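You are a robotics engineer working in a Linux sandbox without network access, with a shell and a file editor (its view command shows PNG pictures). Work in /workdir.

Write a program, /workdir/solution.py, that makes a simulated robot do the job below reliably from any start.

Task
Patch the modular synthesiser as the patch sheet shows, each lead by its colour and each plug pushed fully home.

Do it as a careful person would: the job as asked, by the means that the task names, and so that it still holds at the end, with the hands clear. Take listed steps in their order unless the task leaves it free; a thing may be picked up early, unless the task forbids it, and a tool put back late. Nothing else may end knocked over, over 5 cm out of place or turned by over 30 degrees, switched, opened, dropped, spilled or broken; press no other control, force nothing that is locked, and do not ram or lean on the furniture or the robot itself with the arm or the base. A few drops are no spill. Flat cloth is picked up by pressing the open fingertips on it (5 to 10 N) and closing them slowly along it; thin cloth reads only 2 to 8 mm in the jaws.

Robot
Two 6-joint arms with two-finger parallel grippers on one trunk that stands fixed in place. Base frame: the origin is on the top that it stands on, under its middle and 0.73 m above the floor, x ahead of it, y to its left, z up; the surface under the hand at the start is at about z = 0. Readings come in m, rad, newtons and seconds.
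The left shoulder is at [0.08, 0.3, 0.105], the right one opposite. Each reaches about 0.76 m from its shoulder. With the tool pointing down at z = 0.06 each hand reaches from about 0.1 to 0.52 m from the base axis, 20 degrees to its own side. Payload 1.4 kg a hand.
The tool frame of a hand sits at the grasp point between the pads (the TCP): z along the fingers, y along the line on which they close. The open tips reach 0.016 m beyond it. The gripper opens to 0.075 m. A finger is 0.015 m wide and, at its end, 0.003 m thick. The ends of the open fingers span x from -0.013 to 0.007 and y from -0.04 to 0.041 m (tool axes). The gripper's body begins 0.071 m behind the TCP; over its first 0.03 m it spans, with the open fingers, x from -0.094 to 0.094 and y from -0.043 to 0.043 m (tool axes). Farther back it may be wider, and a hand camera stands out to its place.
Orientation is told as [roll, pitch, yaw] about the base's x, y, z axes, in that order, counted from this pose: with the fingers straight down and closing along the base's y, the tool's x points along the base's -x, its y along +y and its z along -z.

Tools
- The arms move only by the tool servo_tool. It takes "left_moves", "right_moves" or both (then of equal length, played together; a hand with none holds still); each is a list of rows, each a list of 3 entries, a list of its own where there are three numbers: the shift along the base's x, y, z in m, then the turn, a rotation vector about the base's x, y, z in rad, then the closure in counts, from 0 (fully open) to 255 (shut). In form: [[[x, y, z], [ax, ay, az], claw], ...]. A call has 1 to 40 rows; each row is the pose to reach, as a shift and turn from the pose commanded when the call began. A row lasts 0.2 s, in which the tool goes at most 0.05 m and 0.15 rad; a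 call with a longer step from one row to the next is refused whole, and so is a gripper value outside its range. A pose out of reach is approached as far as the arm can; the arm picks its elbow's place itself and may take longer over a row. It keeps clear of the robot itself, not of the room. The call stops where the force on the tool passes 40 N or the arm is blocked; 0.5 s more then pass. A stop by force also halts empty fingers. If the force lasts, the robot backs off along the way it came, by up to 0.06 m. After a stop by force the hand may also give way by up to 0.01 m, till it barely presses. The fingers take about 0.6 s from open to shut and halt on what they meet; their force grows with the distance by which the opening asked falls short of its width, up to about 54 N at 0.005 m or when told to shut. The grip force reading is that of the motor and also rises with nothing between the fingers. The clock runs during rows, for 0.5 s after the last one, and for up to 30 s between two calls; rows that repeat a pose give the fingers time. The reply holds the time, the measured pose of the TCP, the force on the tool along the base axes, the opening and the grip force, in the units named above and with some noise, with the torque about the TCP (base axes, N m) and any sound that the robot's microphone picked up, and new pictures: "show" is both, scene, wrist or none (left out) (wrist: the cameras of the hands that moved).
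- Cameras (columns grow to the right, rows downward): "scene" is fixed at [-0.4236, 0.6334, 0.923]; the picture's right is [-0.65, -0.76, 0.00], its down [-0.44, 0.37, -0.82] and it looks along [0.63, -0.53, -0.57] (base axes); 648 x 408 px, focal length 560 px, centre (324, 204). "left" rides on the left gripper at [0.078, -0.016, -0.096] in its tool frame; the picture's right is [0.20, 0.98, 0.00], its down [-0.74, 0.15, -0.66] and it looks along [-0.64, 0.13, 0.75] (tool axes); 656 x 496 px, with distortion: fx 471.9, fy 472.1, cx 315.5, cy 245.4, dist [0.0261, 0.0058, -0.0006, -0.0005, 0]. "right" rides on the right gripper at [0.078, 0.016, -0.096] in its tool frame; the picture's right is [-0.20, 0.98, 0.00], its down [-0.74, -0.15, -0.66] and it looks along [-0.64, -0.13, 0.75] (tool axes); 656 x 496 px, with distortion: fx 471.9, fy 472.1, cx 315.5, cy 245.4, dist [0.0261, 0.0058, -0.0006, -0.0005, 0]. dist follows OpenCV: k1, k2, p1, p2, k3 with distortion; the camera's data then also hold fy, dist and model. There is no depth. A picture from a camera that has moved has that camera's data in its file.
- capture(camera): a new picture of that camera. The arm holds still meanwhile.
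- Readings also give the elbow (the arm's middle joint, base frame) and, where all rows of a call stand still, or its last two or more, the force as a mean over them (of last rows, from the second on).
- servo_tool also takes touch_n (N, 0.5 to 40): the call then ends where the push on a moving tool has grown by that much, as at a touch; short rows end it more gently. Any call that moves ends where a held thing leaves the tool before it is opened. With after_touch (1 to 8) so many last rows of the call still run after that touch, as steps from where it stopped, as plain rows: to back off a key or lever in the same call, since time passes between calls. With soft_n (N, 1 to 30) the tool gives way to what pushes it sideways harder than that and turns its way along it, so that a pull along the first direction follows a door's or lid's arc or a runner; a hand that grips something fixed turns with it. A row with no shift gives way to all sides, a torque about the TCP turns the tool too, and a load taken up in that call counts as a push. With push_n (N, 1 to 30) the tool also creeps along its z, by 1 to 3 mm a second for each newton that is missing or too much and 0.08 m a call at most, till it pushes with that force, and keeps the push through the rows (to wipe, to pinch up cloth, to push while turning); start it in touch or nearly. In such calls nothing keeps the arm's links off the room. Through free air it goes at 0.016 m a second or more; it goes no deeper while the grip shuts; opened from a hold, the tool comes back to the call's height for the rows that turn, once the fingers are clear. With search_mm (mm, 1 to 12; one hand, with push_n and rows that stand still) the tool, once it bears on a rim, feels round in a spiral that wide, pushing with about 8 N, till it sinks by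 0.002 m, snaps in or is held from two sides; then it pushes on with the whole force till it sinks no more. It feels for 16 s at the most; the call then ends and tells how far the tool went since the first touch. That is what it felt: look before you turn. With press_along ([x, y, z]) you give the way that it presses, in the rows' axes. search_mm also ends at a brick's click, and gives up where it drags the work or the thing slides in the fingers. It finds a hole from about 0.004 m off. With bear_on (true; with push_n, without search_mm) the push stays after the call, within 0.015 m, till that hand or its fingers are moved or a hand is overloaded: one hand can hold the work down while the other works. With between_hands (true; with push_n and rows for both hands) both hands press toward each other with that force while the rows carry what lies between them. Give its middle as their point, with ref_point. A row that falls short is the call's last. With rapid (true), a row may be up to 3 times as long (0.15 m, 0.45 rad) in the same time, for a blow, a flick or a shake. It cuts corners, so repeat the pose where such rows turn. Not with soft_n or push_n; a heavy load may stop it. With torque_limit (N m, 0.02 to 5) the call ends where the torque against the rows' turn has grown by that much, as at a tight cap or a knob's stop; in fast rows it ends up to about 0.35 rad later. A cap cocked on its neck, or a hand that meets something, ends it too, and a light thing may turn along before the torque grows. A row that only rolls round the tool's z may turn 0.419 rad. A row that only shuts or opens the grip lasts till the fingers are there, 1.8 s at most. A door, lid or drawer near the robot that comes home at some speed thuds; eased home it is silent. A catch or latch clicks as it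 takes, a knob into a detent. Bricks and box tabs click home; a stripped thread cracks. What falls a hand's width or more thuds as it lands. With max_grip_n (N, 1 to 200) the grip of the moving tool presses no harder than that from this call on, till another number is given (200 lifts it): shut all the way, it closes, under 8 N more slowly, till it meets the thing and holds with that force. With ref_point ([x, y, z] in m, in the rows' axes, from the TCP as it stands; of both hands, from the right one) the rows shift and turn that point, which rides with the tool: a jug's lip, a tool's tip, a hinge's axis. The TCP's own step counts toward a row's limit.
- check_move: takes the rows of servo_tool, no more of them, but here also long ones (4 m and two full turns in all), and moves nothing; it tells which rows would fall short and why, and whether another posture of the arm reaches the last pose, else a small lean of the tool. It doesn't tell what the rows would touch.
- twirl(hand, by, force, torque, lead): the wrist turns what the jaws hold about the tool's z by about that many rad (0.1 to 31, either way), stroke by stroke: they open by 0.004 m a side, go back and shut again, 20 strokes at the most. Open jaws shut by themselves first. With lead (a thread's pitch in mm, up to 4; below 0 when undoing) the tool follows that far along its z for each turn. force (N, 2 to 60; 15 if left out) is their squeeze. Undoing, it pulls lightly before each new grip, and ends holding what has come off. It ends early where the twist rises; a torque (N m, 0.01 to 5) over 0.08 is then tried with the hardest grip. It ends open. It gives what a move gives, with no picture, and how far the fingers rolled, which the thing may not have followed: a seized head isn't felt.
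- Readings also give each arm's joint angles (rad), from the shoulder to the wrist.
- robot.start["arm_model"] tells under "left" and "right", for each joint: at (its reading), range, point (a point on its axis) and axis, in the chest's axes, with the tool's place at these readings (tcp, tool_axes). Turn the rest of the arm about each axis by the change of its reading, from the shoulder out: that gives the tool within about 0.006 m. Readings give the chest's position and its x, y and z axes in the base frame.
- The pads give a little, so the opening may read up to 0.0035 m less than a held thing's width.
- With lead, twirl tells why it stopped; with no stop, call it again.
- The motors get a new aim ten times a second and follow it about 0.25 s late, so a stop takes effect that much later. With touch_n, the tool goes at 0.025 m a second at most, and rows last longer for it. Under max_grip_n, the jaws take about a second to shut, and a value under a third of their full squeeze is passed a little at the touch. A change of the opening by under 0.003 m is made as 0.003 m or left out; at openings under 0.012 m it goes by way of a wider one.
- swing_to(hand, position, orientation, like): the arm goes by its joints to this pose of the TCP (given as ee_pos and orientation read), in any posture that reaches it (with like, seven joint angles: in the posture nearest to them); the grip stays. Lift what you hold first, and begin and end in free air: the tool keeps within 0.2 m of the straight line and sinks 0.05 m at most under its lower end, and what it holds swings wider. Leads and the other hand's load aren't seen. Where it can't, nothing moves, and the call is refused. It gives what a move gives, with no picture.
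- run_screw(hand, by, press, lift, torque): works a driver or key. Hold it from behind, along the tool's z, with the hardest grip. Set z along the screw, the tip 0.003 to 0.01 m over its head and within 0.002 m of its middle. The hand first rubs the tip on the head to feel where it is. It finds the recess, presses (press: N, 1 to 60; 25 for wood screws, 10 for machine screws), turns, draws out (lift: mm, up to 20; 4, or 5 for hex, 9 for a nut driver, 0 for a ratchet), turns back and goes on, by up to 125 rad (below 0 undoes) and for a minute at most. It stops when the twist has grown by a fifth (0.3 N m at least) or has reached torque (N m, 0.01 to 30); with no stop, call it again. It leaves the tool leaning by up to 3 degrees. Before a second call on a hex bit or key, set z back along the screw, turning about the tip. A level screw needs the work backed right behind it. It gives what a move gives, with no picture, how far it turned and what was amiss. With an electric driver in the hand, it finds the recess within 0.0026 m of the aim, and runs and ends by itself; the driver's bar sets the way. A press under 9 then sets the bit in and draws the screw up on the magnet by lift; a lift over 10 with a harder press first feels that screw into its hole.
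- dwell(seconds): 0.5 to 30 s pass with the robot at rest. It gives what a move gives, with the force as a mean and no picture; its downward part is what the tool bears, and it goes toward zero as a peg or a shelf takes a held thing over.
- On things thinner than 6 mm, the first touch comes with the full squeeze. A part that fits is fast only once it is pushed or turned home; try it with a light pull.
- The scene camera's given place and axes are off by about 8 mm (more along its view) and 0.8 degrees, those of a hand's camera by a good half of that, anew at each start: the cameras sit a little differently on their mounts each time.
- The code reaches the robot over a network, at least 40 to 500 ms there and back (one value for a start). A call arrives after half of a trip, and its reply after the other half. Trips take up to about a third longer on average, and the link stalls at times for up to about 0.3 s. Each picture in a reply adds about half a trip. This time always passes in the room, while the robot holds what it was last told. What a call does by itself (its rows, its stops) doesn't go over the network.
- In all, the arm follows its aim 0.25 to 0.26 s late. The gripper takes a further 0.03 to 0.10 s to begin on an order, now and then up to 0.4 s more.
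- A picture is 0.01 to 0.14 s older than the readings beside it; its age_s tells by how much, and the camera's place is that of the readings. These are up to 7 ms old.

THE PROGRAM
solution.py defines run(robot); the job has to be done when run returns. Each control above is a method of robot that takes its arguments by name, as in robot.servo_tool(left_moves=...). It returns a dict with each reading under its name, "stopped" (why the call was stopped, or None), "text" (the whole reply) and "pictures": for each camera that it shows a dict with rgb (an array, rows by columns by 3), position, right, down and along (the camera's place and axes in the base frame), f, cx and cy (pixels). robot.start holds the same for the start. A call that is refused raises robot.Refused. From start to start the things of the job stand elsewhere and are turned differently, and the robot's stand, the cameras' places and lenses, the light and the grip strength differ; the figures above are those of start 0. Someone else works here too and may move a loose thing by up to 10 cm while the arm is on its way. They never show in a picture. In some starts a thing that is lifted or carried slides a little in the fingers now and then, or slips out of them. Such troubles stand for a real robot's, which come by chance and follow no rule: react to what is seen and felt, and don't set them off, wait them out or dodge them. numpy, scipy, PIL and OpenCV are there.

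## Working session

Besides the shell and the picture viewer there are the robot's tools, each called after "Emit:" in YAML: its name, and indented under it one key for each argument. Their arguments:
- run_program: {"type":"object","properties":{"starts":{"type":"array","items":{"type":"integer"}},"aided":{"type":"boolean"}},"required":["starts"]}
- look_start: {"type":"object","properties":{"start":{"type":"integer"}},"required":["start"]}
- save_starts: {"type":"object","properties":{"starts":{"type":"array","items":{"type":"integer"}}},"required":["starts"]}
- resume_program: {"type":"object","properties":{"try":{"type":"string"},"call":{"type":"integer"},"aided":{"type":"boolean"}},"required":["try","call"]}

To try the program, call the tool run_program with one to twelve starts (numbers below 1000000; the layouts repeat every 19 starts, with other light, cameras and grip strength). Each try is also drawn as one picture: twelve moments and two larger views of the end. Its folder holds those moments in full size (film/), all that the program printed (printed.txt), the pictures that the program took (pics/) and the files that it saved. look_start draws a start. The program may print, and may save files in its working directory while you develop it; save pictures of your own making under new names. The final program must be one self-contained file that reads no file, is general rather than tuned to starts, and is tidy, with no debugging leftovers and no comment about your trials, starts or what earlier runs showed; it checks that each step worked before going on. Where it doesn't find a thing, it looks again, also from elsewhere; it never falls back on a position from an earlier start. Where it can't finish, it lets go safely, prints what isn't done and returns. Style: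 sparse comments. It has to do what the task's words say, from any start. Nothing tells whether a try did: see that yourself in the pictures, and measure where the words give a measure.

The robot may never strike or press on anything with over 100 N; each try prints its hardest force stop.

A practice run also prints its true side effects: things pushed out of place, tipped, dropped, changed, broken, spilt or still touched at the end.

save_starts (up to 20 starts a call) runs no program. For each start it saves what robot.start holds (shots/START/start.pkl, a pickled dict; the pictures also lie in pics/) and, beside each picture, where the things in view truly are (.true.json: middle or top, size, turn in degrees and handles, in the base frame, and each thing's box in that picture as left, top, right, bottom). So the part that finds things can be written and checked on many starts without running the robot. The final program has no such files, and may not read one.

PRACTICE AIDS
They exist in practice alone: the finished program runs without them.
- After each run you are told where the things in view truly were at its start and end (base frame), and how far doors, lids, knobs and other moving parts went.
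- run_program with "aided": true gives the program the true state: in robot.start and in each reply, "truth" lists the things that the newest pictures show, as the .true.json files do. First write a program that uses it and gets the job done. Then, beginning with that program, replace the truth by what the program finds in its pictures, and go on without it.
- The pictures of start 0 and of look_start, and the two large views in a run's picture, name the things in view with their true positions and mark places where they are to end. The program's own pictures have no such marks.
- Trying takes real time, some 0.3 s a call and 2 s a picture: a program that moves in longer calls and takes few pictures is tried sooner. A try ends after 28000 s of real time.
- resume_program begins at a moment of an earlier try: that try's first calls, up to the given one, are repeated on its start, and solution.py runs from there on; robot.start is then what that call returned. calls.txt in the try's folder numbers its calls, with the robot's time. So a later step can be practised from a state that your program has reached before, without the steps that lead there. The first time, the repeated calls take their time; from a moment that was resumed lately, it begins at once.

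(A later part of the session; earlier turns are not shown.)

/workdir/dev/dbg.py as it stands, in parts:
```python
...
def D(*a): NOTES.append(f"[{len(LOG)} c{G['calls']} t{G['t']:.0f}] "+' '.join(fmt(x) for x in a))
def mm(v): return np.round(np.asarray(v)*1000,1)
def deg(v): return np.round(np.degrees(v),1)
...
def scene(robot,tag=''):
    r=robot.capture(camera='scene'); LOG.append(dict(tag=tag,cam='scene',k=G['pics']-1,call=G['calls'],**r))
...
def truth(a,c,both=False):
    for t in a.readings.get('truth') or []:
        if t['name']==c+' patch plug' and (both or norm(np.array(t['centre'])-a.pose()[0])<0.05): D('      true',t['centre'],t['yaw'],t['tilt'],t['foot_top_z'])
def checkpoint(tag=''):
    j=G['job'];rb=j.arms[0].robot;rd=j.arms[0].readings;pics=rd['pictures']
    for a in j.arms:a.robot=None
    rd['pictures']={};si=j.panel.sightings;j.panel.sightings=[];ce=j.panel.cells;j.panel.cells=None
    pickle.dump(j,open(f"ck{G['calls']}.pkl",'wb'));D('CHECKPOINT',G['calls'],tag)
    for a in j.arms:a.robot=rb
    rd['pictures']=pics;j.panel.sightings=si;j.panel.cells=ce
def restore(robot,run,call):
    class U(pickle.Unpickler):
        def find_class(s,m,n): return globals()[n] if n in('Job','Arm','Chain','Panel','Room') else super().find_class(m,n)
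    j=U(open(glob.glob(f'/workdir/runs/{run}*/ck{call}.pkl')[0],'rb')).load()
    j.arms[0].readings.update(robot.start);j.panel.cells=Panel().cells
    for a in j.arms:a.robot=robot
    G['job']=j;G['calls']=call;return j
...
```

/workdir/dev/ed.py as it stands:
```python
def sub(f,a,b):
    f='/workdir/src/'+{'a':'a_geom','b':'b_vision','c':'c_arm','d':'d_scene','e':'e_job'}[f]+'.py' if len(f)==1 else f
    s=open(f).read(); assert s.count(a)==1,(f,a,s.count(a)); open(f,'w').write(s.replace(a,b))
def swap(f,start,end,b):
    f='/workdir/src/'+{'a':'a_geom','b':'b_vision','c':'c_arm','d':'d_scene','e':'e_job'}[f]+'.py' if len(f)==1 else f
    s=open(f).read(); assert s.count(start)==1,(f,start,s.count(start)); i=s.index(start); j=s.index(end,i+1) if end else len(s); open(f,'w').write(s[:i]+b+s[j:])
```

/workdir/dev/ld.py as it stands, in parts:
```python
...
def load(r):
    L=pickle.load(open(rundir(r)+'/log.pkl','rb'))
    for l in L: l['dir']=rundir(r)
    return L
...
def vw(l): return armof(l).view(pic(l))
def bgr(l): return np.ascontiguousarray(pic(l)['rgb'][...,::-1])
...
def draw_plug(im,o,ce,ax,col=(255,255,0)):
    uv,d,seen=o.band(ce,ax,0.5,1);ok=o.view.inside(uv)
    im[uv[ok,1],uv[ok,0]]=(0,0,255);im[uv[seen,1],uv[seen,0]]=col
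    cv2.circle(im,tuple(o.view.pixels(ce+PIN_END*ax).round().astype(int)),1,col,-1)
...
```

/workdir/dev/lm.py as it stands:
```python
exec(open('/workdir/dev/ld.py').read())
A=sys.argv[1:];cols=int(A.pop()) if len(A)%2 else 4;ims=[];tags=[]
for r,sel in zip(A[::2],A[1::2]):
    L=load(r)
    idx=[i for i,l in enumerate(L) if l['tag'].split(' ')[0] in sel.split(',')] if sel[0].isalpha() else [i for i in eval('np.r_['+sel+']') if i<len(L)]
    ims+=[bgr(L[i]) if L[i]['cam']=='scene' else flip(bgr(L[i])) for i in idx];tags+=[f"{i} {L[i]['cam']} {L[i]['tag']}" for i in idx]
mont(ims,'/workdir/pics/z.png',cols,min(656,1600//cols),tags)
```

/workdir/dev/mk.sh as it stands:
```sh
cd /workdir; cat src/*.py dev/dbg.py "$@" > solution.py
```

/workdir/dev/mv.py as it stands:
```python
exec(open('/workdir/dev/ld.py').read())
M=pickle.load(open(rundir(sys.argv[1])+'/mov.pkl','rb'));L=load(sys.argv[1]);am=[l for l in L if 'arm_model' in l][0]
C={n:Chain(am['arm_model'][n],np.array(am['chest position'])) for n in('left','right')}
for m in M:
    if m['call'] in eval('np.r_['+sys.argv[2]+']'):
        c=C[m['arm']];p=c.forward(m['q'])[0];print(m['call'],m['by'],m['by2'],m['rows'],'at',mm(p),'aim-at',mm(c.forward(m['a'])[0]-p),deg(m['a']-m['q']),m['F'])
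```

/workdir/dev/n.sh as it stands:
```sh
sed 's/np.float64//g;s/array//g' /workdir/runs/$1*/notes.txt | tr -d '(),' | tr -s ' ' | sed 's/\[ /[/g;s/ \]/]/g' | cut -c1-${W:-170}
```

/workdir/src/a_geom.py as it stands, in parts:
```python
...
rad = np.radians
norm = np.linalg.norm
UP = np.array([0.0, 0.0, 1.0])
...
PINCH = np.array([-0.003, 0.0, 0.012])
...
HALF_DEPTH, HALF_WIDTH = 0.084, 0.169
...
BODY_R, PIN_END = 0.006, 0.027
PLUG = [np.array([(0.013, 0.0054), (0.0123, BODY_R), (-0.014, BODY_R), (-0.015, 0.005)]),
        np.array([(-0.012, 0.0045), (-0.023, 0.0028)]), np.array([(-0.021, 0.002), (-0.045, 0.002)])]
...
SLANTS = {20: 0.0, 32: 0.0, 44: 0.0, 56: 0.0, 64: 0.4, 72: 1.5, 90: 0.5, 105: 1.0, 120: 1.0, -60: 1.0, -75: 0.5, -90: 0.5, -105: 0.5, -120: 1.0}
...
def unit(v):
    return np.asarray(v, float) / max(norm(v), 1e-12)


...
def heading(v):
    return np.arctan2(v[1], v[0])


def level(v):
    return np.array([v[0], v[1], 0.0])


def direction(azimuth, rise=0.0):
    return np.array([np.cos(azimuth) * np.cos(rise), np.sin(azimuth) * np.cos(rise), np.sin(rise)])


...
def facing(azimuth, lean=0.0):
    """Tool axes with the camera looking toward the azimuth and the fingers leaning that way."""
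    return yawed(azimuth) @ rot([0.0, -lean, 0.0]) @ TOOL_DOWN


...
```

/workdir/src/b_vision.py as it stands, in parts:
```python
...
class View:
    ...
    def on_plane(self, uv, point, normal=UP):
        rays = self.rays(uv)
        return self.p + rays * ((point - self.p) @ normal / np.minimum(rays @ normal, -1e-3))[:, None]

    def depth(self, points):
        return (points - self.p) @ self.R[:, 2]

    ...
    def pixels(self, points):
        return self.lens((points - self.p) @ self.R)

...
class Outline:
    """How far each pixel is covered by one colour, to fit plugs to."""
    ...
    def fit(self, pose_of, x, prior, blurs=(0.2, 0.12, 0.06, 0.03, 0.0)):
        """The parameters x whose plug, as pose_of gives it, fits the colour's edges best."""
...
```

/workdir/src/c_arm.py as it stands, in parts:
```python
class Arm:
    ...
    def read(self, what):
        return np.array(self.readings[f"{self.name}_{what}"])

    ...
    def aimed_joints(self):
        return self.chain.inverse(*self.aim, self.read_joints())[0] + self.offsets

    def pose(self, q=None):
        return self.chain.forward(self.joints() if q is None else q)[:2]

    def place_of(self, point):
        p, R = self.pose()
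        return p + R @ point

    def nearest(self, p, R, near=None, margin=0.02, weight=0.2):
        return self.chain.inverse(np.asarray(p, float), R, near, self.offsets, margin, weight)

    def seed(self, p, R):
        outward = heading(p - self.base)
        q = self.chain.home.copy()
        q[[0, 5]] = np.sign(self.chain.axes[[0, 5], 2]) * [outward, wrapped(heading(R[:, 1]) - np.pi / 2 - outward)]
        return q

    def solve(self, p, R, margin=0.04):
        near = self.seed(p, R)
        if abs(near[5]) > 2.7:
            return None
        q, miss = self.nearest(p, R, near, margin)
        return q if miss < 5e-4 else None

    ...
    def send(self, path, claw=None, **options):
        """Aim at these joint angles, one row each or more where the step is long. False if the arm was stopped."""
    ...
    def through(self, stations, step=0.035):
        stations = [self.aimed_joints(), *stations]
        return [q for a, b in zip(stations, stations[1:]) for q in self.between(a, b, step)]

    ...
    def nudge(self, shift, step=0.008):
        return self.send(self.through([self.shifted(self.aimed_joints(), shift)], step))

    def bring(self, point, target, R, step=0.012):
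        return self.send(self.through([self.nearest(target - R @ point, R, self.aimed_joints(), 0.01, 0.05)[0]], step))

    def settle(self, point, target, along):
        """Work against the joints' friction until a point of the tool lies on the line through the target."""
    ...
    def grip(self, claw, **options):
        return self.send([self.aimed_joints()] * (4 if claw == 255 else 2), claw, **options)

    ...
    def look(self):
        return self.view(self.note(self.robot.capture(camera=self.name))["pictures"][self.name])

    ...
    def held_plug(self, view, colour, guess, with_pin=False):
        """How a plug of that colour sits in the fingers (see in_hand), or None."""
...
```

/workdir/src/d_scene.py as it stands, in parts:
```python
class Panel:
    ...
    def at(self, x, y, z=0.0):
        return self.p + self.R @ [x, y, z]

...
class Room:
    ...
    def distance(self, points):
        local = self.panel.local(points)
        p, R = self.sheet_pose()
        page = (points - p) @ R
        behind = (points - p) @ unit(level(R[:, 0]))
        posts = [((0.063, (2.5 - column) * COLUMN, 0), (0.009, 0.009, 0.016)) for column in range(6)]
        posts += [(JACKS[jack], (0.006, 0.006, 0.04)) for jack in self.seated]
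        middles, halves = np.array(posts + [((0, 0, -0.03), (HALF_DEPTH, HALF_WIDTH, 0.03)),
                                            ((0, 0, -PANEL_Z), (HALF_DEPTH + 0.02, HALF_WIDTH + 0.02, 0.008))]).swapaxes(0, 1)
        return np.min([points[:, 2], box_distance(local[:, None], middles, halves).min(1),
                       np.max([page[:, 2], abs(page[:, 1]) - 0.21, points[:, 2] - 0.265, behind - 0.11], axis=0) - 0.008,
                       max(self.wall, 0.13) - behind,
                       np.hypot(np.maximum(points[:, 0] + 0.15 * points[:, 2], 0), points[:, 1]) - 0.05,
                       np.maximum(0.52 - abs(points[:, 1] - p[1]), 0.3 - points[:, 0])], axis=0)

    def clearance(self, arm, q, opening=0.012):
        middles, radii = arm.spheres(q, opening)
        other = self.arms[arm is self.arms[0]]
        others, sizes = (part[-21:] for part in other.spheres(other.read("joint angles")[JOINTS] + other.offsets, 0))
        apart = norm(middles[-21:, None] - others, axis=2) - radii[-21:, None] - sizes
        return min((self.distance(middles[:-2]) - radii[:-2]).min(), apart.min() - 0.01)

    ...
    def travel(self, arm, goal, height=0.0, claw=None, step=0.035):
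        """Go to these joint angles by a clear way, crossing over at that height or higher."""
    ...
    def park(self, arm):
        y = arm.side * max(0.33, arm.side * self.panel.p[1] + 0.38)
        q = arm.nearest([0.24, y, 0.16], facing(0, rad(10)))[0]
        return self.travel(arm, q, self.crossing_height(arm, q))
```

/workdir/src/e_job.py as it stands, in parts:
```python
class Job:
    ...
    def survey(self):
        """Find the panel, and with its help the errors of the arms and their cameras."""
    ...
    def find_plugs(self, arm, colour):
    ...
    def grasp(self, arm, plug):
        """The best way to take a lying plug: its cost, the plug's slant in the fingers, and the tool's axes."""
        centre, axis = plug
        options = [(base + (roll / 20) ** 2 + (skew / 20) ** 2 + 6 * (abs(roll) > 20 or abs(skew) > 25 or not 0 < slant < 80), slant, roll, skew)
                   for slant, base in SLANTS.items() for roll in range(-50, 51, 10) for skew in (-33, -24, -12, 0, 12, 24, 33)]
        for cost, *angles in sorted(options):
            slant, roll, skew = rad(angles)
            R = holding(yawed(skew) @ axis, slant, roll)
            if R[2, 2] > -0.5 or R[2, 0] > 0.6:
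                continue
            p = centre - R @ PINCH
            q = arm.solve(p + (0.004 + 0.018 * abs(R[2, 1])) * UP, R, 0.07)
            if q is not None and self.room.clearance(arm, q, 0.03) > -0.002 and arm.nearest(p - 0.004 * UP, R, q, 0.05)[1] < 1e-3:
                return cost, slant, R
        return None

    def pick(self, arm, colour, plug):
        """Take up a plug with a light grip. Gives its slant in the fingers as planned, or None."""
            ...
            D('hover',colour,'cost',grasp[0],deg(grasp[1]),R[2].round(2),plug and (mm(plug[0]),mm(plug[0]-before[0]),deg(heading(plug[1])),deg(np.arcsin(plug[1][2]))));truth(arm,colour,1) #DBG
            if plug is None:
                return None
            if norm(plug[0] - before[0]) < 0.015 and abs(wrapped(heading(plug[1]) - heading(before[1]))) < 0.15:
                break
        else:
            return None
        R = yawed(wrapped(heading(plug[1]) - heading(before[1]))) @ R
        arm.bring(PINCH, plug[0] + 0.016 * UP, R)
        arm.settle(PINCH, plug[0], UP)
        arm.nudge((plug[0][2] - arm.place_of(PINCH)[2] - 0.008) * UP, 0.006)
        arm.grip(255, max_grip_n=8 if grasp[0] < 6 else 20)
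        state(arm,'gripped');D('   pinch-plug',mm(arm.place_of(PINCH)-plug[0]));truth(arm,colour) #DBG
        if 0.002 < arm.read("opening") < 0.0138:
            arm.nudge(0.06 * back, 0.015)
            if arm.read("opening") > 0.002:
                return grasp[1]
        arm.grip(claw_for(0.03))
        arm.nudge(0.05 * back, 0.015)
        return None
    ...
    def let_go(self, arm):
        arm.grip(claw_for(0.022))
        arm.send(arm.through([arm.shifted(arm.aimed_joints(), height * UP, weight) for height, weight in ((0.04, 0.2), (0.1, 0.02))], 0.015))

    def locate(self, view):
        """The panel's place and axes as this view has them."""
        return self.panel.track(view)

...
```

```bash
cd /workdir && python3 - <<'E'
exec(open('dev/ed.py').read())
sub('d','np.maximum(0.52 - abs(points[:, 1] - p[1]), 0.3 - points[:, 0])]','np.maximum(0.465 - abs(points[:, 1] - (p[1] + self.panel.p[1]) / 2), 0.25 - points[:, 0])]')
sub('e','''        arm.bring(PINCH, plug[0] + 0.016 * UP, R)
        arm.settle(PINCH, plug[0], UP)
''','''        plug = plug[0] + G['ahead'] * plug[1], plug[1]
        arm.bring(PINCH, plug[0] + 0.016 * UP, R)
        arm.settle(PINCH, plug[0], UP)
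''')
sub('e','max_grip_n=8 if grasp[0] < 6 else 20',"max_grip_n=G['gf']")
sub('e','''        centre, axis = plug
        options''','''        centre, axis = plug
        if abs(axis[2]) < 0.2:
            axis = unit(level(axis))
        options''')
E
cat > dev/x3.py <<'E'
def stand_up(self, arm, colour, hold, s0, lean):
    normal=np.array([0,arm.side,0])
    def poses(p,R,x,oblique):
        axes=facing(heading(-R@normal)+oblique*arm.side,lean)
        es=np.linspace(min(np.pi/2-hold[3]+lean,rad(50)),np.pi/2,4)
        arc=[(s0*np.cos(e)+BODY_R*np.sin(e),-s0*np.sin(e)+BODY_R*np.cos(e)) for e in es]
        st=[(0.025,0.03),(arc[0][0]+0.002,arc[0][1]+0.008),*arc,(0.0,arc[-1][1])]
        return [(p+R@(np.array([x,0,z])+(HALF_WIDTH+o)*normal)-axes@PINCH,axes) for o,z in st]
    def possible(way):
        qs=[arm.solve(*pose,0.08) for pose in poses(self.panel.p,self.panel.R,*way)[::6]]
        return all(q is not None for q in qs) and self.room.clearance(arm,qs[0])>0
    way=next(filter(possible,[(x,rad(o)) for o in (0,10,20,30) for x in (0,0.03)]),None)
    p,R=poses(self.panel.p,self.panel.R,*way)[0]
    q=arm.nearest(p,R,arm.seed(p,R))[0]
    found=self.room.travel(arm,q,0.14,step=0.025) and self.locate(arm.look())
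    D('   found',way,found and mm(found[0]+found[1]@[0,HALF_WIDTH*arm.side,0]-self.panel.at(0,HALF_WIDTH*arm.side)))
    if not found: found=self.panel.p,self.panel.R
    h=arm.held_plug(arm.look(),colour,hold,with_pin=True);D('   before',h is not None and (mm(h[:3]),deg(h[3:])))
    P=poses(*found,*way)
    arm.bring(np.zeros(3),*P[1]);e=P[1][0]-arm.pose()[0];D('   err',mm(e))
    path=[arm.nearest(p+0.7*e,R,arm.seed(p,R))[0] for p,R in P[2:]]
    arm.send(arm.through(path,0.004))
    D('   at',mm((arm.place_of(PINCH)-found[0])@found[1]-[0,HALF_WIDTH*arm.side,0]),arm.read('contact_force'),arm.read('gripper_force'));arm.look();truth(arm,colour)
    arm.nudge(0.02*self.panel.R@normal+0.05*UP,0.012)
    h=arm.held_plug(arm.look(),colour,np.r_[0.001,0,0.012,lean,0],with_pin=True);D('   AFTER',h is not None and (mm(h[:3]),deg(h[3:])),arm.read('opening'));truth(arm,colour)
    arm.grip(255,max_grip_n=200)
    h=arm.held_plug(arm.look(),colour,np.r_[0.001,0,0.012,lean,0],with_pin=True);D('   TIGHT',h is not None and (mm(h[:3]),deg(h[3:])),arm.read('opening'))
def main(robot):
    global SLANTS
    j=Job(robot);j.survey();j.patch=dict(red=[0,5],yellow=[3,7],purple=[4,11],green=[6,14],blue=[8,10],orange=[12,13])
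    checkpoint()
    k=int(j.panel.p[1]>0.06)+2*int(j.panel.p[1]<-0.02)
    G['gf'],G['ahead'],s0=[(5,0.003,0.016),(7,0.003,0.016),(5,0.0,0.013)][k]
    for arm,colour,sl in((0,'green',{90:0}),(1,'orange',{56:0,64:0.4}),(0,'red',{72:0}),(1,'blue',{100:0,90:1})):
        a=j.arms[arm];SLANTS=sl
        j.last_seen[colour]=level(j.panel.at(0.14 if colour in('green','orange') else 0.23,0.28*a.side))
        plugs=j.find_plugs(a,colour)
        s=j.pick(a,colour,min(plugs,key=lambda p:p[0][0]))
        if s is None: continue
        h=a.held_plug(a.look(),colour,np.r_[PINCH,s,0],with_pin=True);D('HOLD',G['gf'],G['ahead'],s0,h is not None and (mm(h[:3]),deg(h[3:])))
        stand_up(j,a,colour,h if h is not None else np.r_[PINCH,s,0],s0,rad(29))
        a.nudge(np.array([-0.0,0.12*a.side,-0.02]),0.02);j.let_go(a);j.room.park(a)
E
sh dev/mk.sh dev/x3.py
```

```text
(no output)
```

Emit:
run_program:
  starts: [9,3,14]
  aided: true

```text
start 9: the program ran to its end; ended at 185 s after 106 calls; force stops 0; side effects: none; picture: runs/020_start9/film.png
truly, at the start (base frame, m): red patch lead middle [0.552, 0.393, 0.003]; red patch plug middle [0.518, 0.302, 0.006], turned 159.0 degrees; red patch plug middle [0.557, 0.287, 0.006], turned 159.0 degrees; yellow patch lead middle [0.597, -0.347, 0.003]; yellow patch plug middle [0.603, -0.245, 0.006], turned 165.0 degrees; yellow patch plug middle [0.644, -0.256, 0.006], turned 165.0 degrees; blue patch lead middle [0.524, -0.392, 0.003]; blue patch plug middle [0.502, -0.292, 0.006], turned -179.0 degrees; blue patch plug middle [0.544, -0.292, 0.006], turned -179.0 degrees; green patch lead middle [0.424, 0.384, 0.003]; green patch plug middle [0.429, 0.282, 0.006], turned -166.0 degrees; green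 patch plug middle [0.469, 0.292, 0.006], turned -166.0 degrees; orange patch lead middle [0.418, -0.353, 0.003]; orange patch plug middle [0.426, -0.251, 0.006], turned 164.0 degrees; orange patch plug middle [0.466, -0.262, 0.006], turned 164.0 degrees; purple patch lead middle [0.6, 0.46, 0.003]
truly, at the end (base frame, m): red patch lead middle [0.368, 0.225, 0.04]; red patch plug middle [0.313, 0.32, 0.006], turned -146.0 degrees; yellow patch lead middle [0.597, -0.347, 0.003]; yellow patch plug middle [0.603, -0.245, 0.006], turned 165.0 degrees; yellow patch plug middle [0.644, -0.256, 0.006], turned 165.0 degrees; blue patch lead middle [0.524, -0.392, 0.003]; blue patch plug middle [0.502, -0.292, 0.006], turned -179.0 degrees; blue patch plug middle [0.544, -0.292, 0.006], turned -179.0 degrees; green patch lead middle [0.382, 0.272, 0.008]; green patch plug middle [0.289, 0.362, 0.006], turned -95.0 degrees; orange patch lead middle [0.376, -0.266, 0.006]; orange patch plug middle [0.283, -0.342, 0.006], turned 84.0 degrees; orange patch plug middle [0.514, -0.244, 0.006], turned -91.0 degrees; purple patch lead middle [0.6, 0.46, 0.003]; purple patch plug middle [0.578, 0.36, 0.006], turned 179.0 degrees; purple patch plug middle [0.62, 0.36, 0.006], turned 179.0 degrees
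truly, parts that move: cooler swing button slides from 0 (shut) to 1 (open) mm: -0 at the start, -0 to -0 on the way, -0 at the end; cooler cool button slides from 0 (shut) to 1 (open) mm: -0 at the start, -0 to -0 on the way, -0 at the end

start 3: the program ran to its end; ended at 136 s after 89 calls; force stops 1, the hardest at 40 N; side effects: none; picture: runs/020_start3/film.png
truly, at the start (base frame, m): red patch lead middle [0.449, 0.485, 0.003]; red patch plug middle [0.461, 0.383, 0.006], turned -162.0 degrees; red patch plug middle [0.501, 0.396, 0.006], turned -162.0 degrees; yellow patch lead middle [0.548, -0.285, 0.003]; blue patch lead middle [0.517, -0.33, 0.005]; blue patch plug middle [0.468, -0.238, 0.006], turned -161.0 degrees; blue patch plug middle [0.513, -0.229, 0.006], turned -167.0 degrees; green patch lead middle [0.38, 0.448, 0.003]; green patch plug middle [0.37, 0.346, 0.006], turned -173.0 degrees; green patch plug middle [0.412, 0.351, 0.006], turned -173.0 degrees; orange patch lead middle [0.377, -0.319, 0.003]; orange patch plug middle [0.37, -0.217, 0.006], turned 172.0 degrees; orange patch plug middle [0.412, -0.223, 0.006], turned 172.0 degrees; purple patch lead middle [0.561, 0.444, 0.003]; purple patch plug middle [0.538, 0.345, 0.006], turned 179.0 degrees; purple patch plug middle [0.58, 0.344, 0.006], turned 179.0 degrees
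truly, at the end (base frame, m): red patch lead middle [0.332, 0.228, 0.055]; red patch plug middle [0.429, 0.263, 0.013], turned -37.0 degrees; red patch plug middle [0.315, 0.342, 0.012], turned -4.0 degrees; yellow patch lead middle [0.548, -0.285, 0.003]; yellow patch plug middle [0.554, -0.182, 0.006], turned 166.0 degrees; yellow patch plug middle [0.593, -0.193, 0.006], turned 166.0 degrees; blue patch lead middle [0.517, -0.33, 0.005]; blue patch plug middle [0.468, -0.238, 0.006], turned -161.0 degrees; blue patch plug middle [0.513, -0.229, 0.006], turned -167.0 degrees; green patch lead middle [0.352, 0.274, 0.01]; green patch plug middle [0.254, 0.346, 0.006], turned 6.0 degrees; green patch plug middle [0.416, 0.145, 0.007], turned -155.0 degrees; orange patch lead middle [0.377, -0.319, 0.003]; orange patch plug middle [0.37, -0.217, 0.006], turned 172.0 degrees; orange patch plug middle [0.412, -0.223, 0.006], turned 172.0 degrees; purple patch lead middle [0.561, 0.444, 0.003]
truly, parts that move: cooler swing button slides from 0 (shut) to 1 (open) mm: -0 at the start, -0 to -0 on the way, -0 at the end; cooler cool button slides from 0 (shut) to 1 (open) mm: -0 at the start, -0 to -0 on the way, -0 at the end; cooler speed button slides from 0 (shut) to 1 (open) mm: -0 at the start, -0 to -0 on the way, -0 at the end

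start 14: the program ran to its end; ended at 180 s after 108 calls; force stops 0; side effects: none; picture: runs/020_start14/film.png
truly, at the start (base frame, m): red patch lead middle [0.485, 0.275, 0.003]; red patch plug middle [0.47, 0.173, 0.006], turned -176.0 degrees; red patch plug middle [0.512, 0.176, 0.006], turned -176.0 degrees; yellow patch lead middle [0.599, -0.508, 0.003]; yellow patch plug middle [0.588, -0.406, 0.006], turned -161.0 degrees; blue patch lead middle [0.528, -0.444, 0.003]; blue patch plug middle [0.479, -0.356, 0.006], turned -157.0 degrees; blue patch plug middle [0.518, -0.34, 0.006], turned -157.0 degrees; green patch lead middle [0.405, 0.284, 0.003]; green patch plug middle [0.374, 0.187, 0.006], turned 174.0 degrees; green patch plug middle [0.416, 0.182, 0.006], turned 174.0 degrees; orange patch lead middle [0.419, -0.438, 0.003]; orange patch plug middle [0.373, -0.347, 0.006], turned -166.0 degrees; orange patch plug middle [0.414, -0.336, 0.006], turned -166.0 degrees; purple patch lead middle [0.604, 0.276, 0.003]; patch sheet middle [0.512, -0.08, 0.133], turned -91.0 degrees
truly, at the end (base frame, m): red patch lead middle [0.366, 0.201, 0.006]; red patch plug middle [0.345, 0.327, 0.008], turned -150.0 degrees; red patch plug middle [0.491, 0.152, 0.006], turned 80.0 degrees; yellow patch lead middle [0.599, -0.508, 0.003]; yellow patch plug middle [0.548, -0.42, 0.006], turned -161.0 degrees; yellow patch plug middle [0.588, -0.406, 0.006], turned -161.0 degrees; blue patch lead middle [0.528, -0.444, 0.003]; blue patch plug middle [0.479, -0.356, 0.006], turned -157.0 degrees; blue patch plug middle [0.518, -0.34, 0.006], turned -157.0 degrees; green patch lead middle [0.307, 0.193, 0.004]; green patch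 plug middle [0.452, 0.139, 0.006], turned -112.0 degrees; orange patch lead middle [0.279, -0.234, 0.051]; orange patch plug middle [0.271, -0.348, 0.006], turned -174.0 degrees; orange patch plug middle [0.386, -0.247, 0.014], turned -136.0 degrees; purple patch lead middle [0.604, 0.276, 0.003]; patch sheet middle [0.512, -0.08, 0.133], turned -91.0 degrees
truly, parts that move: cooler cool button slides from 0 (shut) to 1 (open) mm: -0 at the start, -0 to -0 on the way, -0 at the end; cooler speed button slides from 0 (shut) to 1 (open) mm: -0 at the start, -0 to -0 on the way, -0 at the end; seventh cooler louvre turns from 0 (shut) to 35 (open) degrees: 0 at the start, 0 to 0 on the way, 0 at the end; cooler power button slides from 0 (shut) to 1 (open) mm: -0 at the start, -0 to -0 on the way, -0 at the end
```

```bash
cd /workdir && for s in 9 3 14; do echo == $s; sh dev/n.sh 020_start$s | grep -E "HOLD|found|before|err| at |AFTER|TIGHT|said|Error|FAIL|find|hover" | cut -c1-130; done
```

```text
== 9
[15 c32 t47] find green [427.4 310.5 0.] True [[419.8 283.2 4.4] -71.7 -7.2 [461. 293.3 3.8] -70.7 -6.9] []
[16 c34 t51] hover green cost 6.25 90 [0. -0.17 -0.98] [417.4 287.5 -1.1] [-2.4 4.4 -5.6] -75.7 -8.9
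[17 c40 t62] HOLD 5 0.003 0.016 [-0.9 0. 9.2] [95.9 -1.2]
[18 c42 t70] found 0 0.0 [0.9 0.1 -0.3]
[19 c43 t70] before [0.5 -0.1 6.2] [95.2 -0.1]
[19 c44 t72] err [-2.4 -0.9 -2.9]
[19 c45 t75] at [0.2 13.1 -10.2] [-0.1 6.7 9.3] 17.4
[21 c48 t77] AFTER [-3. 0.6 9.8] [70.5 1.5] 0.011
[22 c50 t80] TIGHT [-4.9 0.9 13.3] [63.3 1.7] 0.0106
[23 c56 t92] find orange [449.9 -249. 0.] True [[413.3 -257.7 0.6] 77.2 5.1] []
[24 c58 t97] hover orange cost 0.25 56 [0.55 0.17 -0.82] [409.5 -257.2 1.6] [-3.8 0.4 0.9] 73.9 0.8
[25 c64 t107] HOLD 5 0.003 0.016 [-6.4 -0.6 13.5] [63.8 1.]
[26 c66 t115] found 0 0.0 [-2.3 2.3 -4.1]
[27 c67 t115] before [4.8 0.3 -3.9] [91.8 1.2]
[27 c68 t118] err [-0.3 -0.1 -3.5]
[27 c69 t120] at [1.7 -14.8 -15.8] [0.3 -5.7 4.3] 19.0
[29 c72 t122] AFTER False 0.011
[30 c74 t125] TIGHT False 0.0106
[31 c80 t138] find red [517.3 314.1 0.] True [[513.8 300.7 0.8] -108.5 -4.7 [552.6 285.8 2.] -105.6 -6.6] []
[32 c82 t143] hover red cost 1.36 72 [0.29 -0.34 -0.89] [509.9 305.1 0.1] [-3.8 4.4 -0.7] -109.7 -6.7
[33 c90 t155] HOLD 5 0.003 0.016 [-2.2 0.5 15.8] [76.3 -0.8]
[34 c92 t161] found 0 0.0 [0.5 -0.4 -0.2]
[35 c93 t161] before [-2. 0.5 15.6] [76.8 -1.4]
[35 c94 t164] err [-2.5 -0.3 -2.5]
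[35 c95 t167] at [0.6 13.3 -16.3] [-4.7 5.3 3.7] 7.8
[37 c98 t169] AFTER [-2.4 0.5 16.4] [53.9 0.3] 0.0114
[38 c100 t171] TIGHT [-2.6 0.4 16.8] [54. 0.2] 0.0106
[39 c106 t185] find blue [539.9 -245.4 0.] True [[494.2 -302.6 -4.4] 89.0 -3.3 [537.9 -302.8 -6.] 87.6 -4.3] []
== 3
[15 c32 t39] find green [453.8 323.3 0.] True [[384.5 343.4 1.3] -83.2 -5.0 [425.9 346.4 2.8] -81.8 -5.7] []
[16 c34 t43] hover green cost 6 90 [0. -0. -1.] [380.8 345.4 -0.3] [-3.7 2. -1.6] -85.2 -3.6
[17 c40 t52] HOLD 7 0.003 0.016 [0.4 -0.1 5.6] [99.3 -1.1]
[18 c42 t59] found 0 0.0 [0.7 -3.2 -1.2]
[19 c43 t59] before [-0. -0.1 5.5] [96.3 -0.4]
[19 c44 t61] err [0.3 -0.7 -2.4]
[19 c45 t64] at [1.7 11.6 -14.3] [0.8 5.6 4.1] 8.1
[21 c48 t65] AFTER [2.8 -0.8 1.4] [93. 0.3] 0.0116
[22 c50 t67] TIGHT [5.3 -1.3 -1.9] [98.7 -0.3] 0.0107
[23 c56 t79] find orange [389.4 -233. 0.] True [[363.9 -231.5 -1.3] 78.7 -7.7 [407.2 -238.5 -5.3] 76.2 -10.0] []
[24 c58 t83] hover orange cost 1 56 [0.53 0.34 -0.78] [362. -229.3 -0.3] [-1.9 2.2 1.] 80.5 -0.4
[24 c61 t87] said stopped in row 1 right hand: the force on the tool passed its limit at 40 N the readings are from after the stop
[25 c65 t92] find red [543.2 312.9 0.] True [[517.8 387.4 2.8] -69.3 -5.0] [[465.6 281. 89.9]]
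[26 c67 t98] hover red cost 1.36 72 [0.29 -0.34 -0.89] [514.1 391.6 -0.5] [-3.6 4.2 -3.3] -72.4 -6.7
[27 c73 t106] HOLD 7 0.003 0.016 [7.1 -1.1 -3.5] [103.3 -1.4]
[28 c75 t115] found 0 0.0 [0.6 -3.4 -1.2]
[29 c76 t115] before [-2.2 -0. 10.6] [80.5 -0.6]
[29 c77 t117] err [-1.7 1. -2.5]
[29 c78 t120] at [3.1 15.1 -15.1] [3.7 6.3 5.1] 21.0
[31 c81 t121] AFTER [-5.9 0.7 16.6] [49.1 0.8] 0.0111
[32 c83 t123] TIGHT [-6. 0.4 16.5] [49. 0.4] 0.0107
[33 c89 t136] find blue [478.8 -243.3 0.] True [[466. -256.5 -5.2] 104.8 -6.3 [509.9 -248.4 -3.1] 101.9 -2.5] []
== 14
[17 c36 t48] find green [379.9 221.9 0.] True [[367.3 196.7 3.] -89.1 -9.8 [409.6 192.9 1.4] -92.1 -4.6] []
[18 c38 t52] hover green cost 6 90 [0. 0. -1.] [365.7 198.7 -0.1] [-1.6 2. -3.1] -95.3 -2.1
[19 c43 t62] HOLD 5 0 0.013 [-0.2 0.1 9.6] [93.3 -0.5]
[20 c45 t69] found 0 0.0 [-1.6 -2. 1.2]
[21 c46 t69] before [9.5 -1.6 -5.] [109.2 -2.6]
[21 c47 t72] err [0. 0.7 -1.5]
[21 c48 t75] at [0.1 10. -15.6] [-1.1 3.7 0.2] 7.0
[23 c51 t77] AFTER [17.4 -2. -11.8] [-8.2 -1.5] 0.0116
[24 c53 t79] TIGHT [17.3 -2.1 -11.7] [-7.5 -1.3] 0.0108
[25 c59 t92] find orange [392.3 -337.9 0.] True [[371. -347. -0.5] 104.9 2.9 [412.7 -337.1 -3.6] 104.5 0.7] []
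[26 c61 t95] hover orange cost 0.4 64 [0.44 -0. -0.9] [367.9 -347.3 1.5] [-3.2 -0.3 2.] 104.1 -1.8
[27 c68 t106] HOLD 5 0 0.013 [-2.3 -0.6 15.5] [60.6 -0.5]
[28 c70 t114] found 0 0.0 [-1.2 0.4 -5.2]
[29 c71 t114] before False
[29 c72 t116] err [-0.8 0.9 -2.9]
[29 c73 t119] at [1.9 -10.5 -14.4] [1.3 -6.6 5.3] 2.5
[31 c76 t121] AFTER False 0.0116
[32 c78 t123] TIGHT False 0.0108
[33 c84 t135] find red [469.9 223.9 0.] True [[463.7 181.8 -1.4] -85.3 -1.0 [506.4 184.7 -2.9] -87.4 1.6] [[435. 135.2 81.3]]
[34 c86 t141] hover red cost 2.44 72 [0.29 -0.34 -0.89] [465.1 184.3 -0.4] [1.4 2.5 1.] -85.1 -0.7
[35 c92 t150] HOLD 5 0 0.013 [-0.4 0.4 17.8] [74.5 -1.6]
[36 c94 t158] found 0 0.0 [-2.7 -1.1 -0.5]
[37 c95 t158] before [1. -0.1 14.6] [73.8 -1.4]
[37 c96 t160] err [0.5 0.6 -1.9]
[37 c97 t162] at [-0.7 14.9 -15.8] [-0.9 8.1 5.8] 17.0
[39 c100 t165] AFTER [-0.1 0.3 18.] [60.3 0.4] 0.0108
[40 c102 t167] TIGHT [-0.3 0.3 18.3] [60.1 0.5] 0.0105
[41 c108 t180] find blue [482.3 -335.9 0.] True [[481.4 -357.2 -5.7] 111.9 -2.2 [519.8 -340.2 -5.4] 110.5 -3.3] []
```

```bash
cd /workdir && grep -n "max_grip_n\|claw_for(0.01" dev/e*.py dev/base.py | cut -c1-170; python3 dev/lm.py 020_start9 18,19,20,26,27,28 020_start14 20,21,22,28,29,30 6
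```

```text
dev/e5.py:7:    a.grip(255,max_grip_n=200); state(a,'grip');truth(a,'green')
dev/e6.py:8:    a.grip(255,max_grip_n=3);a.grip(255); state(a,'grip')
dev/e6.py:16:    a.line(*at(0.05,5,0.01));a.grip(255,max_grip_n=200);state(a,'back')
dev/e7.py:8:        a.grip(255,max_grip_n=30); state(a,'grip')
dev/e7.py:14:        a.go(*at(0.05,l0,0.03));a.line(*at(0.04,l0));a.grip(255,max_grip_n=2);state(a,'pre');a.look();truth(a,'green')
dev/e7.py:17:        a.line(*at(0.03,l1,0.01));a.grip(255,max_grip_n=200);a.line(*at(0.03,25,0.07));state(a,'back')
```

View /workdir/pics/z.png

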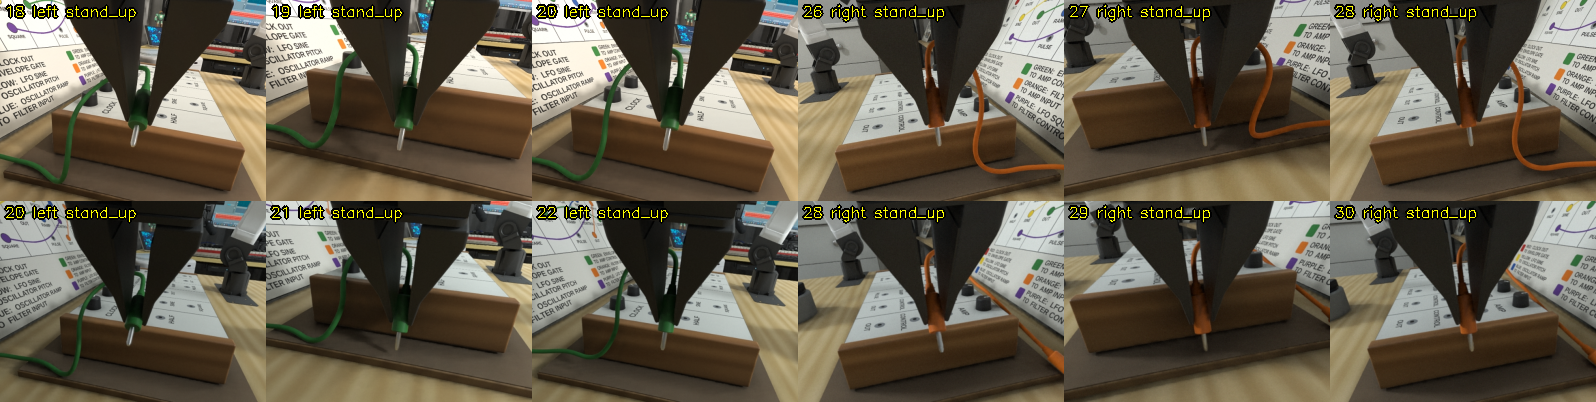

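```bash
cd /workdir && grep -n "search_mm" dev/*.py | cut -c1-200; grep CHECK runs/020_start9/notes.txt; cat > dev/x4.py <<'E'
def main(robot):
    global SLANTS
    j=restore(robot,'020_start9',30);a=j.arms[0];SLANTS={90:0};G['gf'],G['ahead']=200,0.003
    j.last_seen['green']=level(j.panel.at(0.14,0.28))
    j.pick(a,'green',min(j.find_plugs(a,'green'),key=lambda p:p[0][0]))
    a.nudge(-0.058*UP)
    def g(claw,n=2,**o):
        t=G['t'];a.send([a.aimed_joints()]*n,claw,**o);return f"{claw},{o.get('max_grip_n','')}:{a.read('opening')*1000:.1f}/{a.read('gripper_force')}({G['t']-t:.1f}s)"
    for c in (212,214,215,216,217,218,219,220,222): D(g(170),g(c),g(c,4))
    for f in (2,3,4,5,7): D(g(255,max_grip_n=200),g(255,max_grip_n=f),g(255,4))
    for f in (1,2,3,4,5,7): D(g(170),g(255,max_grip_n=f),g(255,4),g(255,max_grip_n=f-0.1 if f>1 else 1.1))
    for c in (215,217,219,222): D(g(255,max_grip_n=200),g(c),g(c,4))
E
sh dev/mk.sh dev/x4.py
```

```text
dev/e5.py:19:        r=a.send([(np.zeros(3),np.zeros(3),255)]*3,push_n=20,search_mm=4,press_along=[0,0,-1]);state(a,'search');print([l for l in r['text'].split('\n') if not l.startswith(('left_','righ
dev/e6.py:25:    r=a.send([a.aim]*3,push_n=20,search_mm=4,press_along=[0,0,-1]);state(a,'search');said(r);a.look();truth(a,'green')
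[14 c30 t45] CHECKPOINT 30 
```

Emit:
resume_program:
  try: "020_start9"
  call: 30

```text
start 9: the program ran to its end; ended at 189 s after 90 calls; force stops 0; side effects: synth green lead a is still touched; picture: runs/021_start9/film.png
truly, at the start (base frame, m): red patch lead middle [0.552, 0.393, 0.003]; red patch plug middle [0.518, 0.302, 0.006], turned 159.0 degrees; red patch plug middle [0.557, 0.287, 0.006], turned 159.0 degrees; yellow patch lead middle [0.597, -0.347, 0.003]; yellow patch plug middle [0.603, -0.245, 0.006], turned 165.0 degrees; yellow patch plug middle [0.644, -0.256, 0.006], turned 165.0 degrees; blue patch lead middle [0.524, -0.392, 0.003]; blue patch plug middle [0.502, -0.292, 0.006], turned -179.0 degrees; blue patch plug middle [0.544, -0.292, 0.006], turned -179.0 degrees; green patch lead middle [0.424, 0.384, 0.003]; green patch plug middle [0.429, 0.282, 0.006], turned -166.0 degrees; green patch plug middle [0.469, 0.292, 0.006], turned -166.0 degrees; orange patch lead middle [0.418, -0.353, 0.003]; orange patch plug middle [0.426, -0.251, 0.006], turned 164.0 degrees; orange patch plug middle [0.466, -0.262, 0.006], turned 164.0 degrees; purple patch lead middle [0.6, 0.46, 0.003]
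truly, at the end (base frame, m): red patch lead middle [0.552, 0.393, 0.003]; red patch plug middle [0.518, 0.302, 0.006], turned 159.0 degrees; yellow patch lead middle [0.597, -0.347, 0.003]; yellow patch plug middle [0.603, -0.245, 0.006], turned 165.0 degrees; yellow patch plug middle [0.644, -0.256, 0.006], turned 165.0 degrees; blue patch lead middle [0.524, -0.392, 0.003]; blue patch plug middle [0.502, -0.292, 0.006], turned -179.0 degrees; blue patch plug middle [0.544, -0.292, 0.006], turned -179.0 degrees; green patch lead middle [0.422, 0.383, 0.003]; green patch plug middle [0.43, 0.281, 0.006], turned -165.0 degrees; green patch plug middle [0.469, 0.292, 0.006], turned -165.0 degrees; orange patch lead middle [0.418, -0.353, 0.003]; orange patch plug middle [0.426, -0.251, 0.006], turned 164.0 degrees; orange patch plug middle [0.466, -0.262, 0.006], turned 164.0 degrees; purple patch plug middle [0.578, 0.36, 0.006], turned 179.0 degrees; purple patch plug middle [0.62, 0.36, 0.006], turned 179.0 degrees
```

```bash
cd /workdir && sh dev/n.sh 021 | cut -d']' -f2-
```

```text
 find green [427.4 310.5 0.] True [[419.7 283.2 4.5] -71.7 -7.3 [461.3 293.5 3.3] -71.2 -6.4] []
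 hover green cost 6.25 90 [0. -0.17 -0.98] [417.5 287.6 -1.] [-2.1 4.4 -5.5] -75.7 -7.9
 true [0.429 0.282 0.006] -166 90 [0.0 0.012]
 true [0.469 0.292 0.006] -166 90 [0.0 0.012]
 gripped p=[414.5 280.9 15.8] z=[0.16 0.03 -0.99] F=[-2.3 0.8 10.3] open=0.0106 gf=52.1
 pinch-plug [-2.6 -0.5 5.4]
 true [0.429 0.282 0.006] -166 90 [0.0 0.012]
 170:24.7/0.11.8s 212:12.5/0.11.2s 212:12.5/0.11.6s
 170:24.7/0.11.4s 214:11.8/0.81.4s 214:11.8/0.71.7s
 170:24.7/0.01.4s 215:11.8/0.31.4s 215:11.8/0.71.6s
 170:24.7/0.01.4s 216:11.8/0.36.0s 216:11.8/0.41.6s
 170:24.7/0.11.4s 217:11.8/3.81.4s 217:11.8/4.31.6s
 170:24.3/0.11.4s 218:11.4/5.21.4s 218:11.4/5.61.6s
 170:24.3/0.11.4s 219:11.4/5.81.4s 219:11.4/5.21.6s
 170:24.3/0.11.4s 220:11.0/21.81.2s 220:11.0/21.61.6s
 170:25.1/0.11.4s 222:11.0/21.81.5s 222:11.0/22.11.6s
 255200:10.6/46.11.2s 2552:11.4/5.61.2s 255:11.4/5.31.6s
 255200:10.6/52.51.2s 2553:11.4/6.31.2s 255:11.4/7.01.6s
 255200:10.6/52.51.2s 2554:11.4/5.71.3s 255:11.4/6.61.6s
 255200:10.6/51.81.2s 2555:11.4/8.01.1s 255:11.4/8.91.6s
 255200:10.6/52.41.2s 2557:11.4/8.81.2s 255:11.4/8.81.5s
 170:25.5/0.01.5s 2551:11.4/5.42.7s 255:11.4/5.12.1s 2551.1:11.4/4.81.2s
 170:24.3/0.01.3s 2552:11.4/6.32.7s 255:11.4/6.41.6s 2551.9:11.4/5.21.2s
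 170:24.3/0.11.4s 2553:11.4/6.22.5s 255:11.4/6.21.6s 2552.9:11.4/5.91.2s
 170:24.3/0.01.4s 2554:11.4/6.02.5s 255:11.4/5.51.7s 2553.9:11.4/5.41.3s
 170:24.3/0.11.4s 2555:11.4/6.32.7s 255:11.4/6.91.5s 2554.9:11.4/5.91.2s
 170:24.3/0.01.4s 2557:11.0/19.52.1s 255:11.0/19.31.7s 2556.9:11.0/19.51.2s
 255200:10.6/45.61.7s 215:11.8/0.91.7s 215:11.8/0.71.6s
 255200:10.6/51.71.4s 217:10.6/51.91.7s 217:10.6/51.91.6s
 255200:10.6/51.61.3s 219:10.6/52.01.8s 219:10.6/48.51.6s
 255200:10.6/48.61.2s 222:11.0/13.61.1s 222:11.0/13.61.6s
```

```bash
cd /workdir && python3 dev/mv.py 020_start3 57:64 | cut -c1-150; cat > dev/t25.py <<'E'
exec(open('/workdir/dev/ld.py').read())
P0=[p.copy() for p in PLUG];ims=[]
for run,items in (('020_start9',((15,'green'),(23,'orange'),(31,'red'))),('020_start3',((15,'green'),(23,'orange'),(25,'red'))),('020_start14',((17,'green'),(25,'orange'),(33,'red'))),('019_start9',((21,'green'),(54,'blue')))):
  L=load(run)
  for i,c in items:
    v=vw(L[i]);o=Outline(v,c);PLUG[:]=P0
    ce,ax=min(o.plugs(0*v.hand)[0],key=lambda p:norm(p[0]-L[i]['pose'][0]))
    def pose_of(x):
        PLUG[:]=[P0[0]*[1,x[3]]+np.array([[x[4],0],[x[4],0],[-x[4],0],[-x[4],0]]),P0[1]*[1,x[6]]-np.array([[x[4],0],[x[5],0]]),P0[2]*[1,x[7]]]
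        return np.array([x[0],x[1],0.006]),direction(x[2])
    c0=v.on_plane(v.pixels(ce),0.006*UP)[0];g=np.r_[c0[:2],heading(ax),1,0,0,1,1]
    x=o.fit(pose_of,g,lambda x:(x-g),blurs=(0.06,0.03,0,0,0));print(run,c,mm(ce[2]),x[[3,6,7]].round(3),mm(x[4:6]),round(v.depth(c0),3))
    im=bgr(L[i]);u=v.pixels(c0).astype(int);raw=im.copy();draw_plug(im,o,*pose_of(x))
    if len(ims)<12:
      for k in(raw,im): ims.append(cv2.resize(np.pad(k,((80,80),(80,80),(0,0)))[u[1]:u[1]+160,u[0]+30:u[0]+130],None,fx=2.5,fy=2.5,interpolation=cv2.INTER_CUBIC))
cv2.imwrite('pics/z.png',np.vstack([np.hstack(ims[:6]),np.hstack(ims[6:])]))
E
python3 dev/t25.py
```

```text
57 travel pick 15 at [ 349.  -247.    54.3] aim-at [-0.1 -0.8  2.5] [-0.4 -0.8  0.6 -0.6 -0.5  0.3] [ 3.1 -0.8  0. ]
59 bring pick 3 at [ 358.6 -230.    29.5] aim-at [-0.7  0.2 -2.8] [ 0.1  0.6 -0.2  0.3  0.3 -0.1] [-1.6 -0.5  1.4]
60 nudge pick 5 at [ 361.1 -231.4   16.9] aim-at [ -3.2   1.5 -17.2] [ 0.3  3.3  1.3 -3.8  0.3 -1.1] [-7.7 -0.9 21.1]
61 grip pick 4 at [ 361.1 -231.7   18.3] aim-at [ 0. -0.  0.] [-0.  0. -0.  0. -0. -0.] [0.8 0.4 1.9]
62 grip pick 2 at [ 363.2 -231.6   19.3] aim-at [-2.1 -0.1 -1. ] [-0.1  0.2 -0.1  0.9 -0.1 -0.1] [ 1.3 -1.   1.3]
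63 nudge pick 4 at [ 348.8 -242.4   59.3] aim-at [ 2.  -2.3  6.1] [-0.7 -0.  -1.3  1.6 -0.7 -0.8] [ 0.5  0.9 -2.5]
020_start9 green -1.1 [0.957 0.998 1.049] [-0.1 -0.5] 0.163
020_start9 orange 1.6 [0.981 0.997 1.002] [-0.5 -0.8] 0.171
020_start9 red 0.1 [0.967 0.982 0.993] [-0.6 -0.6] 0.165
020_start3 green -0.3 [0.968 0.977 0.991] [-0.4 -0.8] 0.17
020_start3 orange -0.3 [0.965 0.959 0.977] [-0.5 -0.8] 0.166
020_start3 red -0.5 [0.977 0.993 1.014] [-0.6 -0.7] 0.176
020_start14 green -0.1 [0.976 0.968 1.003] [-0.5 -0.5] 0.185
020_start14 orange 1.5 [0.983 1.023 1.013] [-0.5 -0.9] 0.175
020_start14 red -0.4 [0.971 0.971 0.986] [-0.6 -0.8] 0.183
019_start9 green 1.5 [0.953 1.026 1.048] [-0.1 -0.1] 0.174
019_start9 blue -0.5 [0.966 0.98  1.   ] [-0.6 -0.7] 0.177
```

View /workdir/pics/z.png

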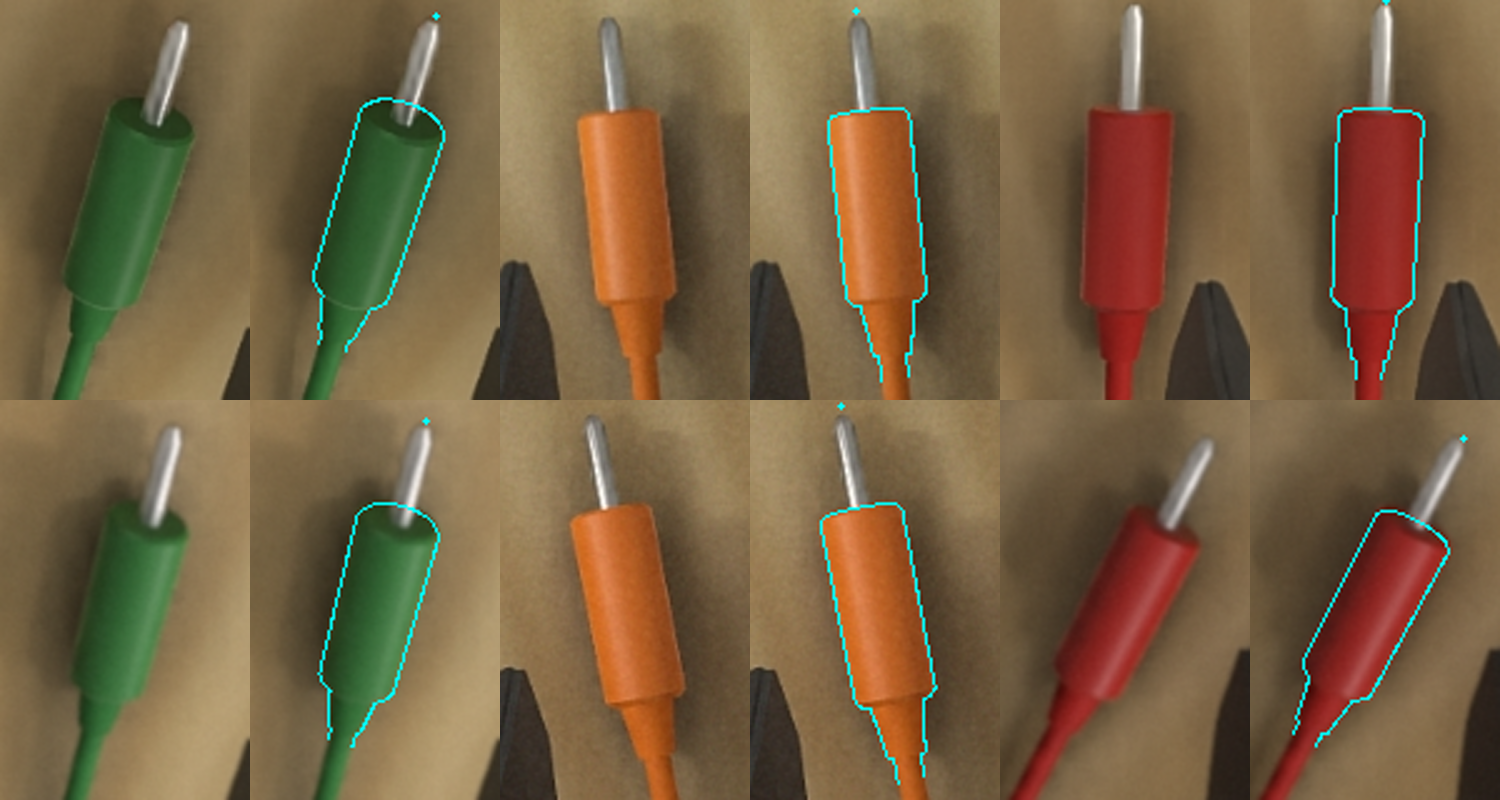

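```bash
cd /workdir && cat > dev/x5.py <<'E'
def main(robot):
    j=restore(robot,'019_start9',136)
    for a,jack in zip(j.arms,(6,14)):
        for az,lean,back,z in ((0,30,0.03,0.07),(-40,35,0.03,0.065),(30,20,0.04,0.07),(0,0,0.03,0.09),(0,5,0.08,0.14),(-20,20,0.09,0.14)):
            R=facing(rad(az)*a.side,rad(lean));p=j.panel.jack(jack)-back*direction(rad(az)*a.side)+z*UP
            j.room.travel(a,a.nearest(p,R,a.seed(p,R))[0],0.17,0);a.look()
        j.room.park(a)
    scene(robot)
E
sh dev/mk.sh dev/x5.py
```

```text
(no output)
```

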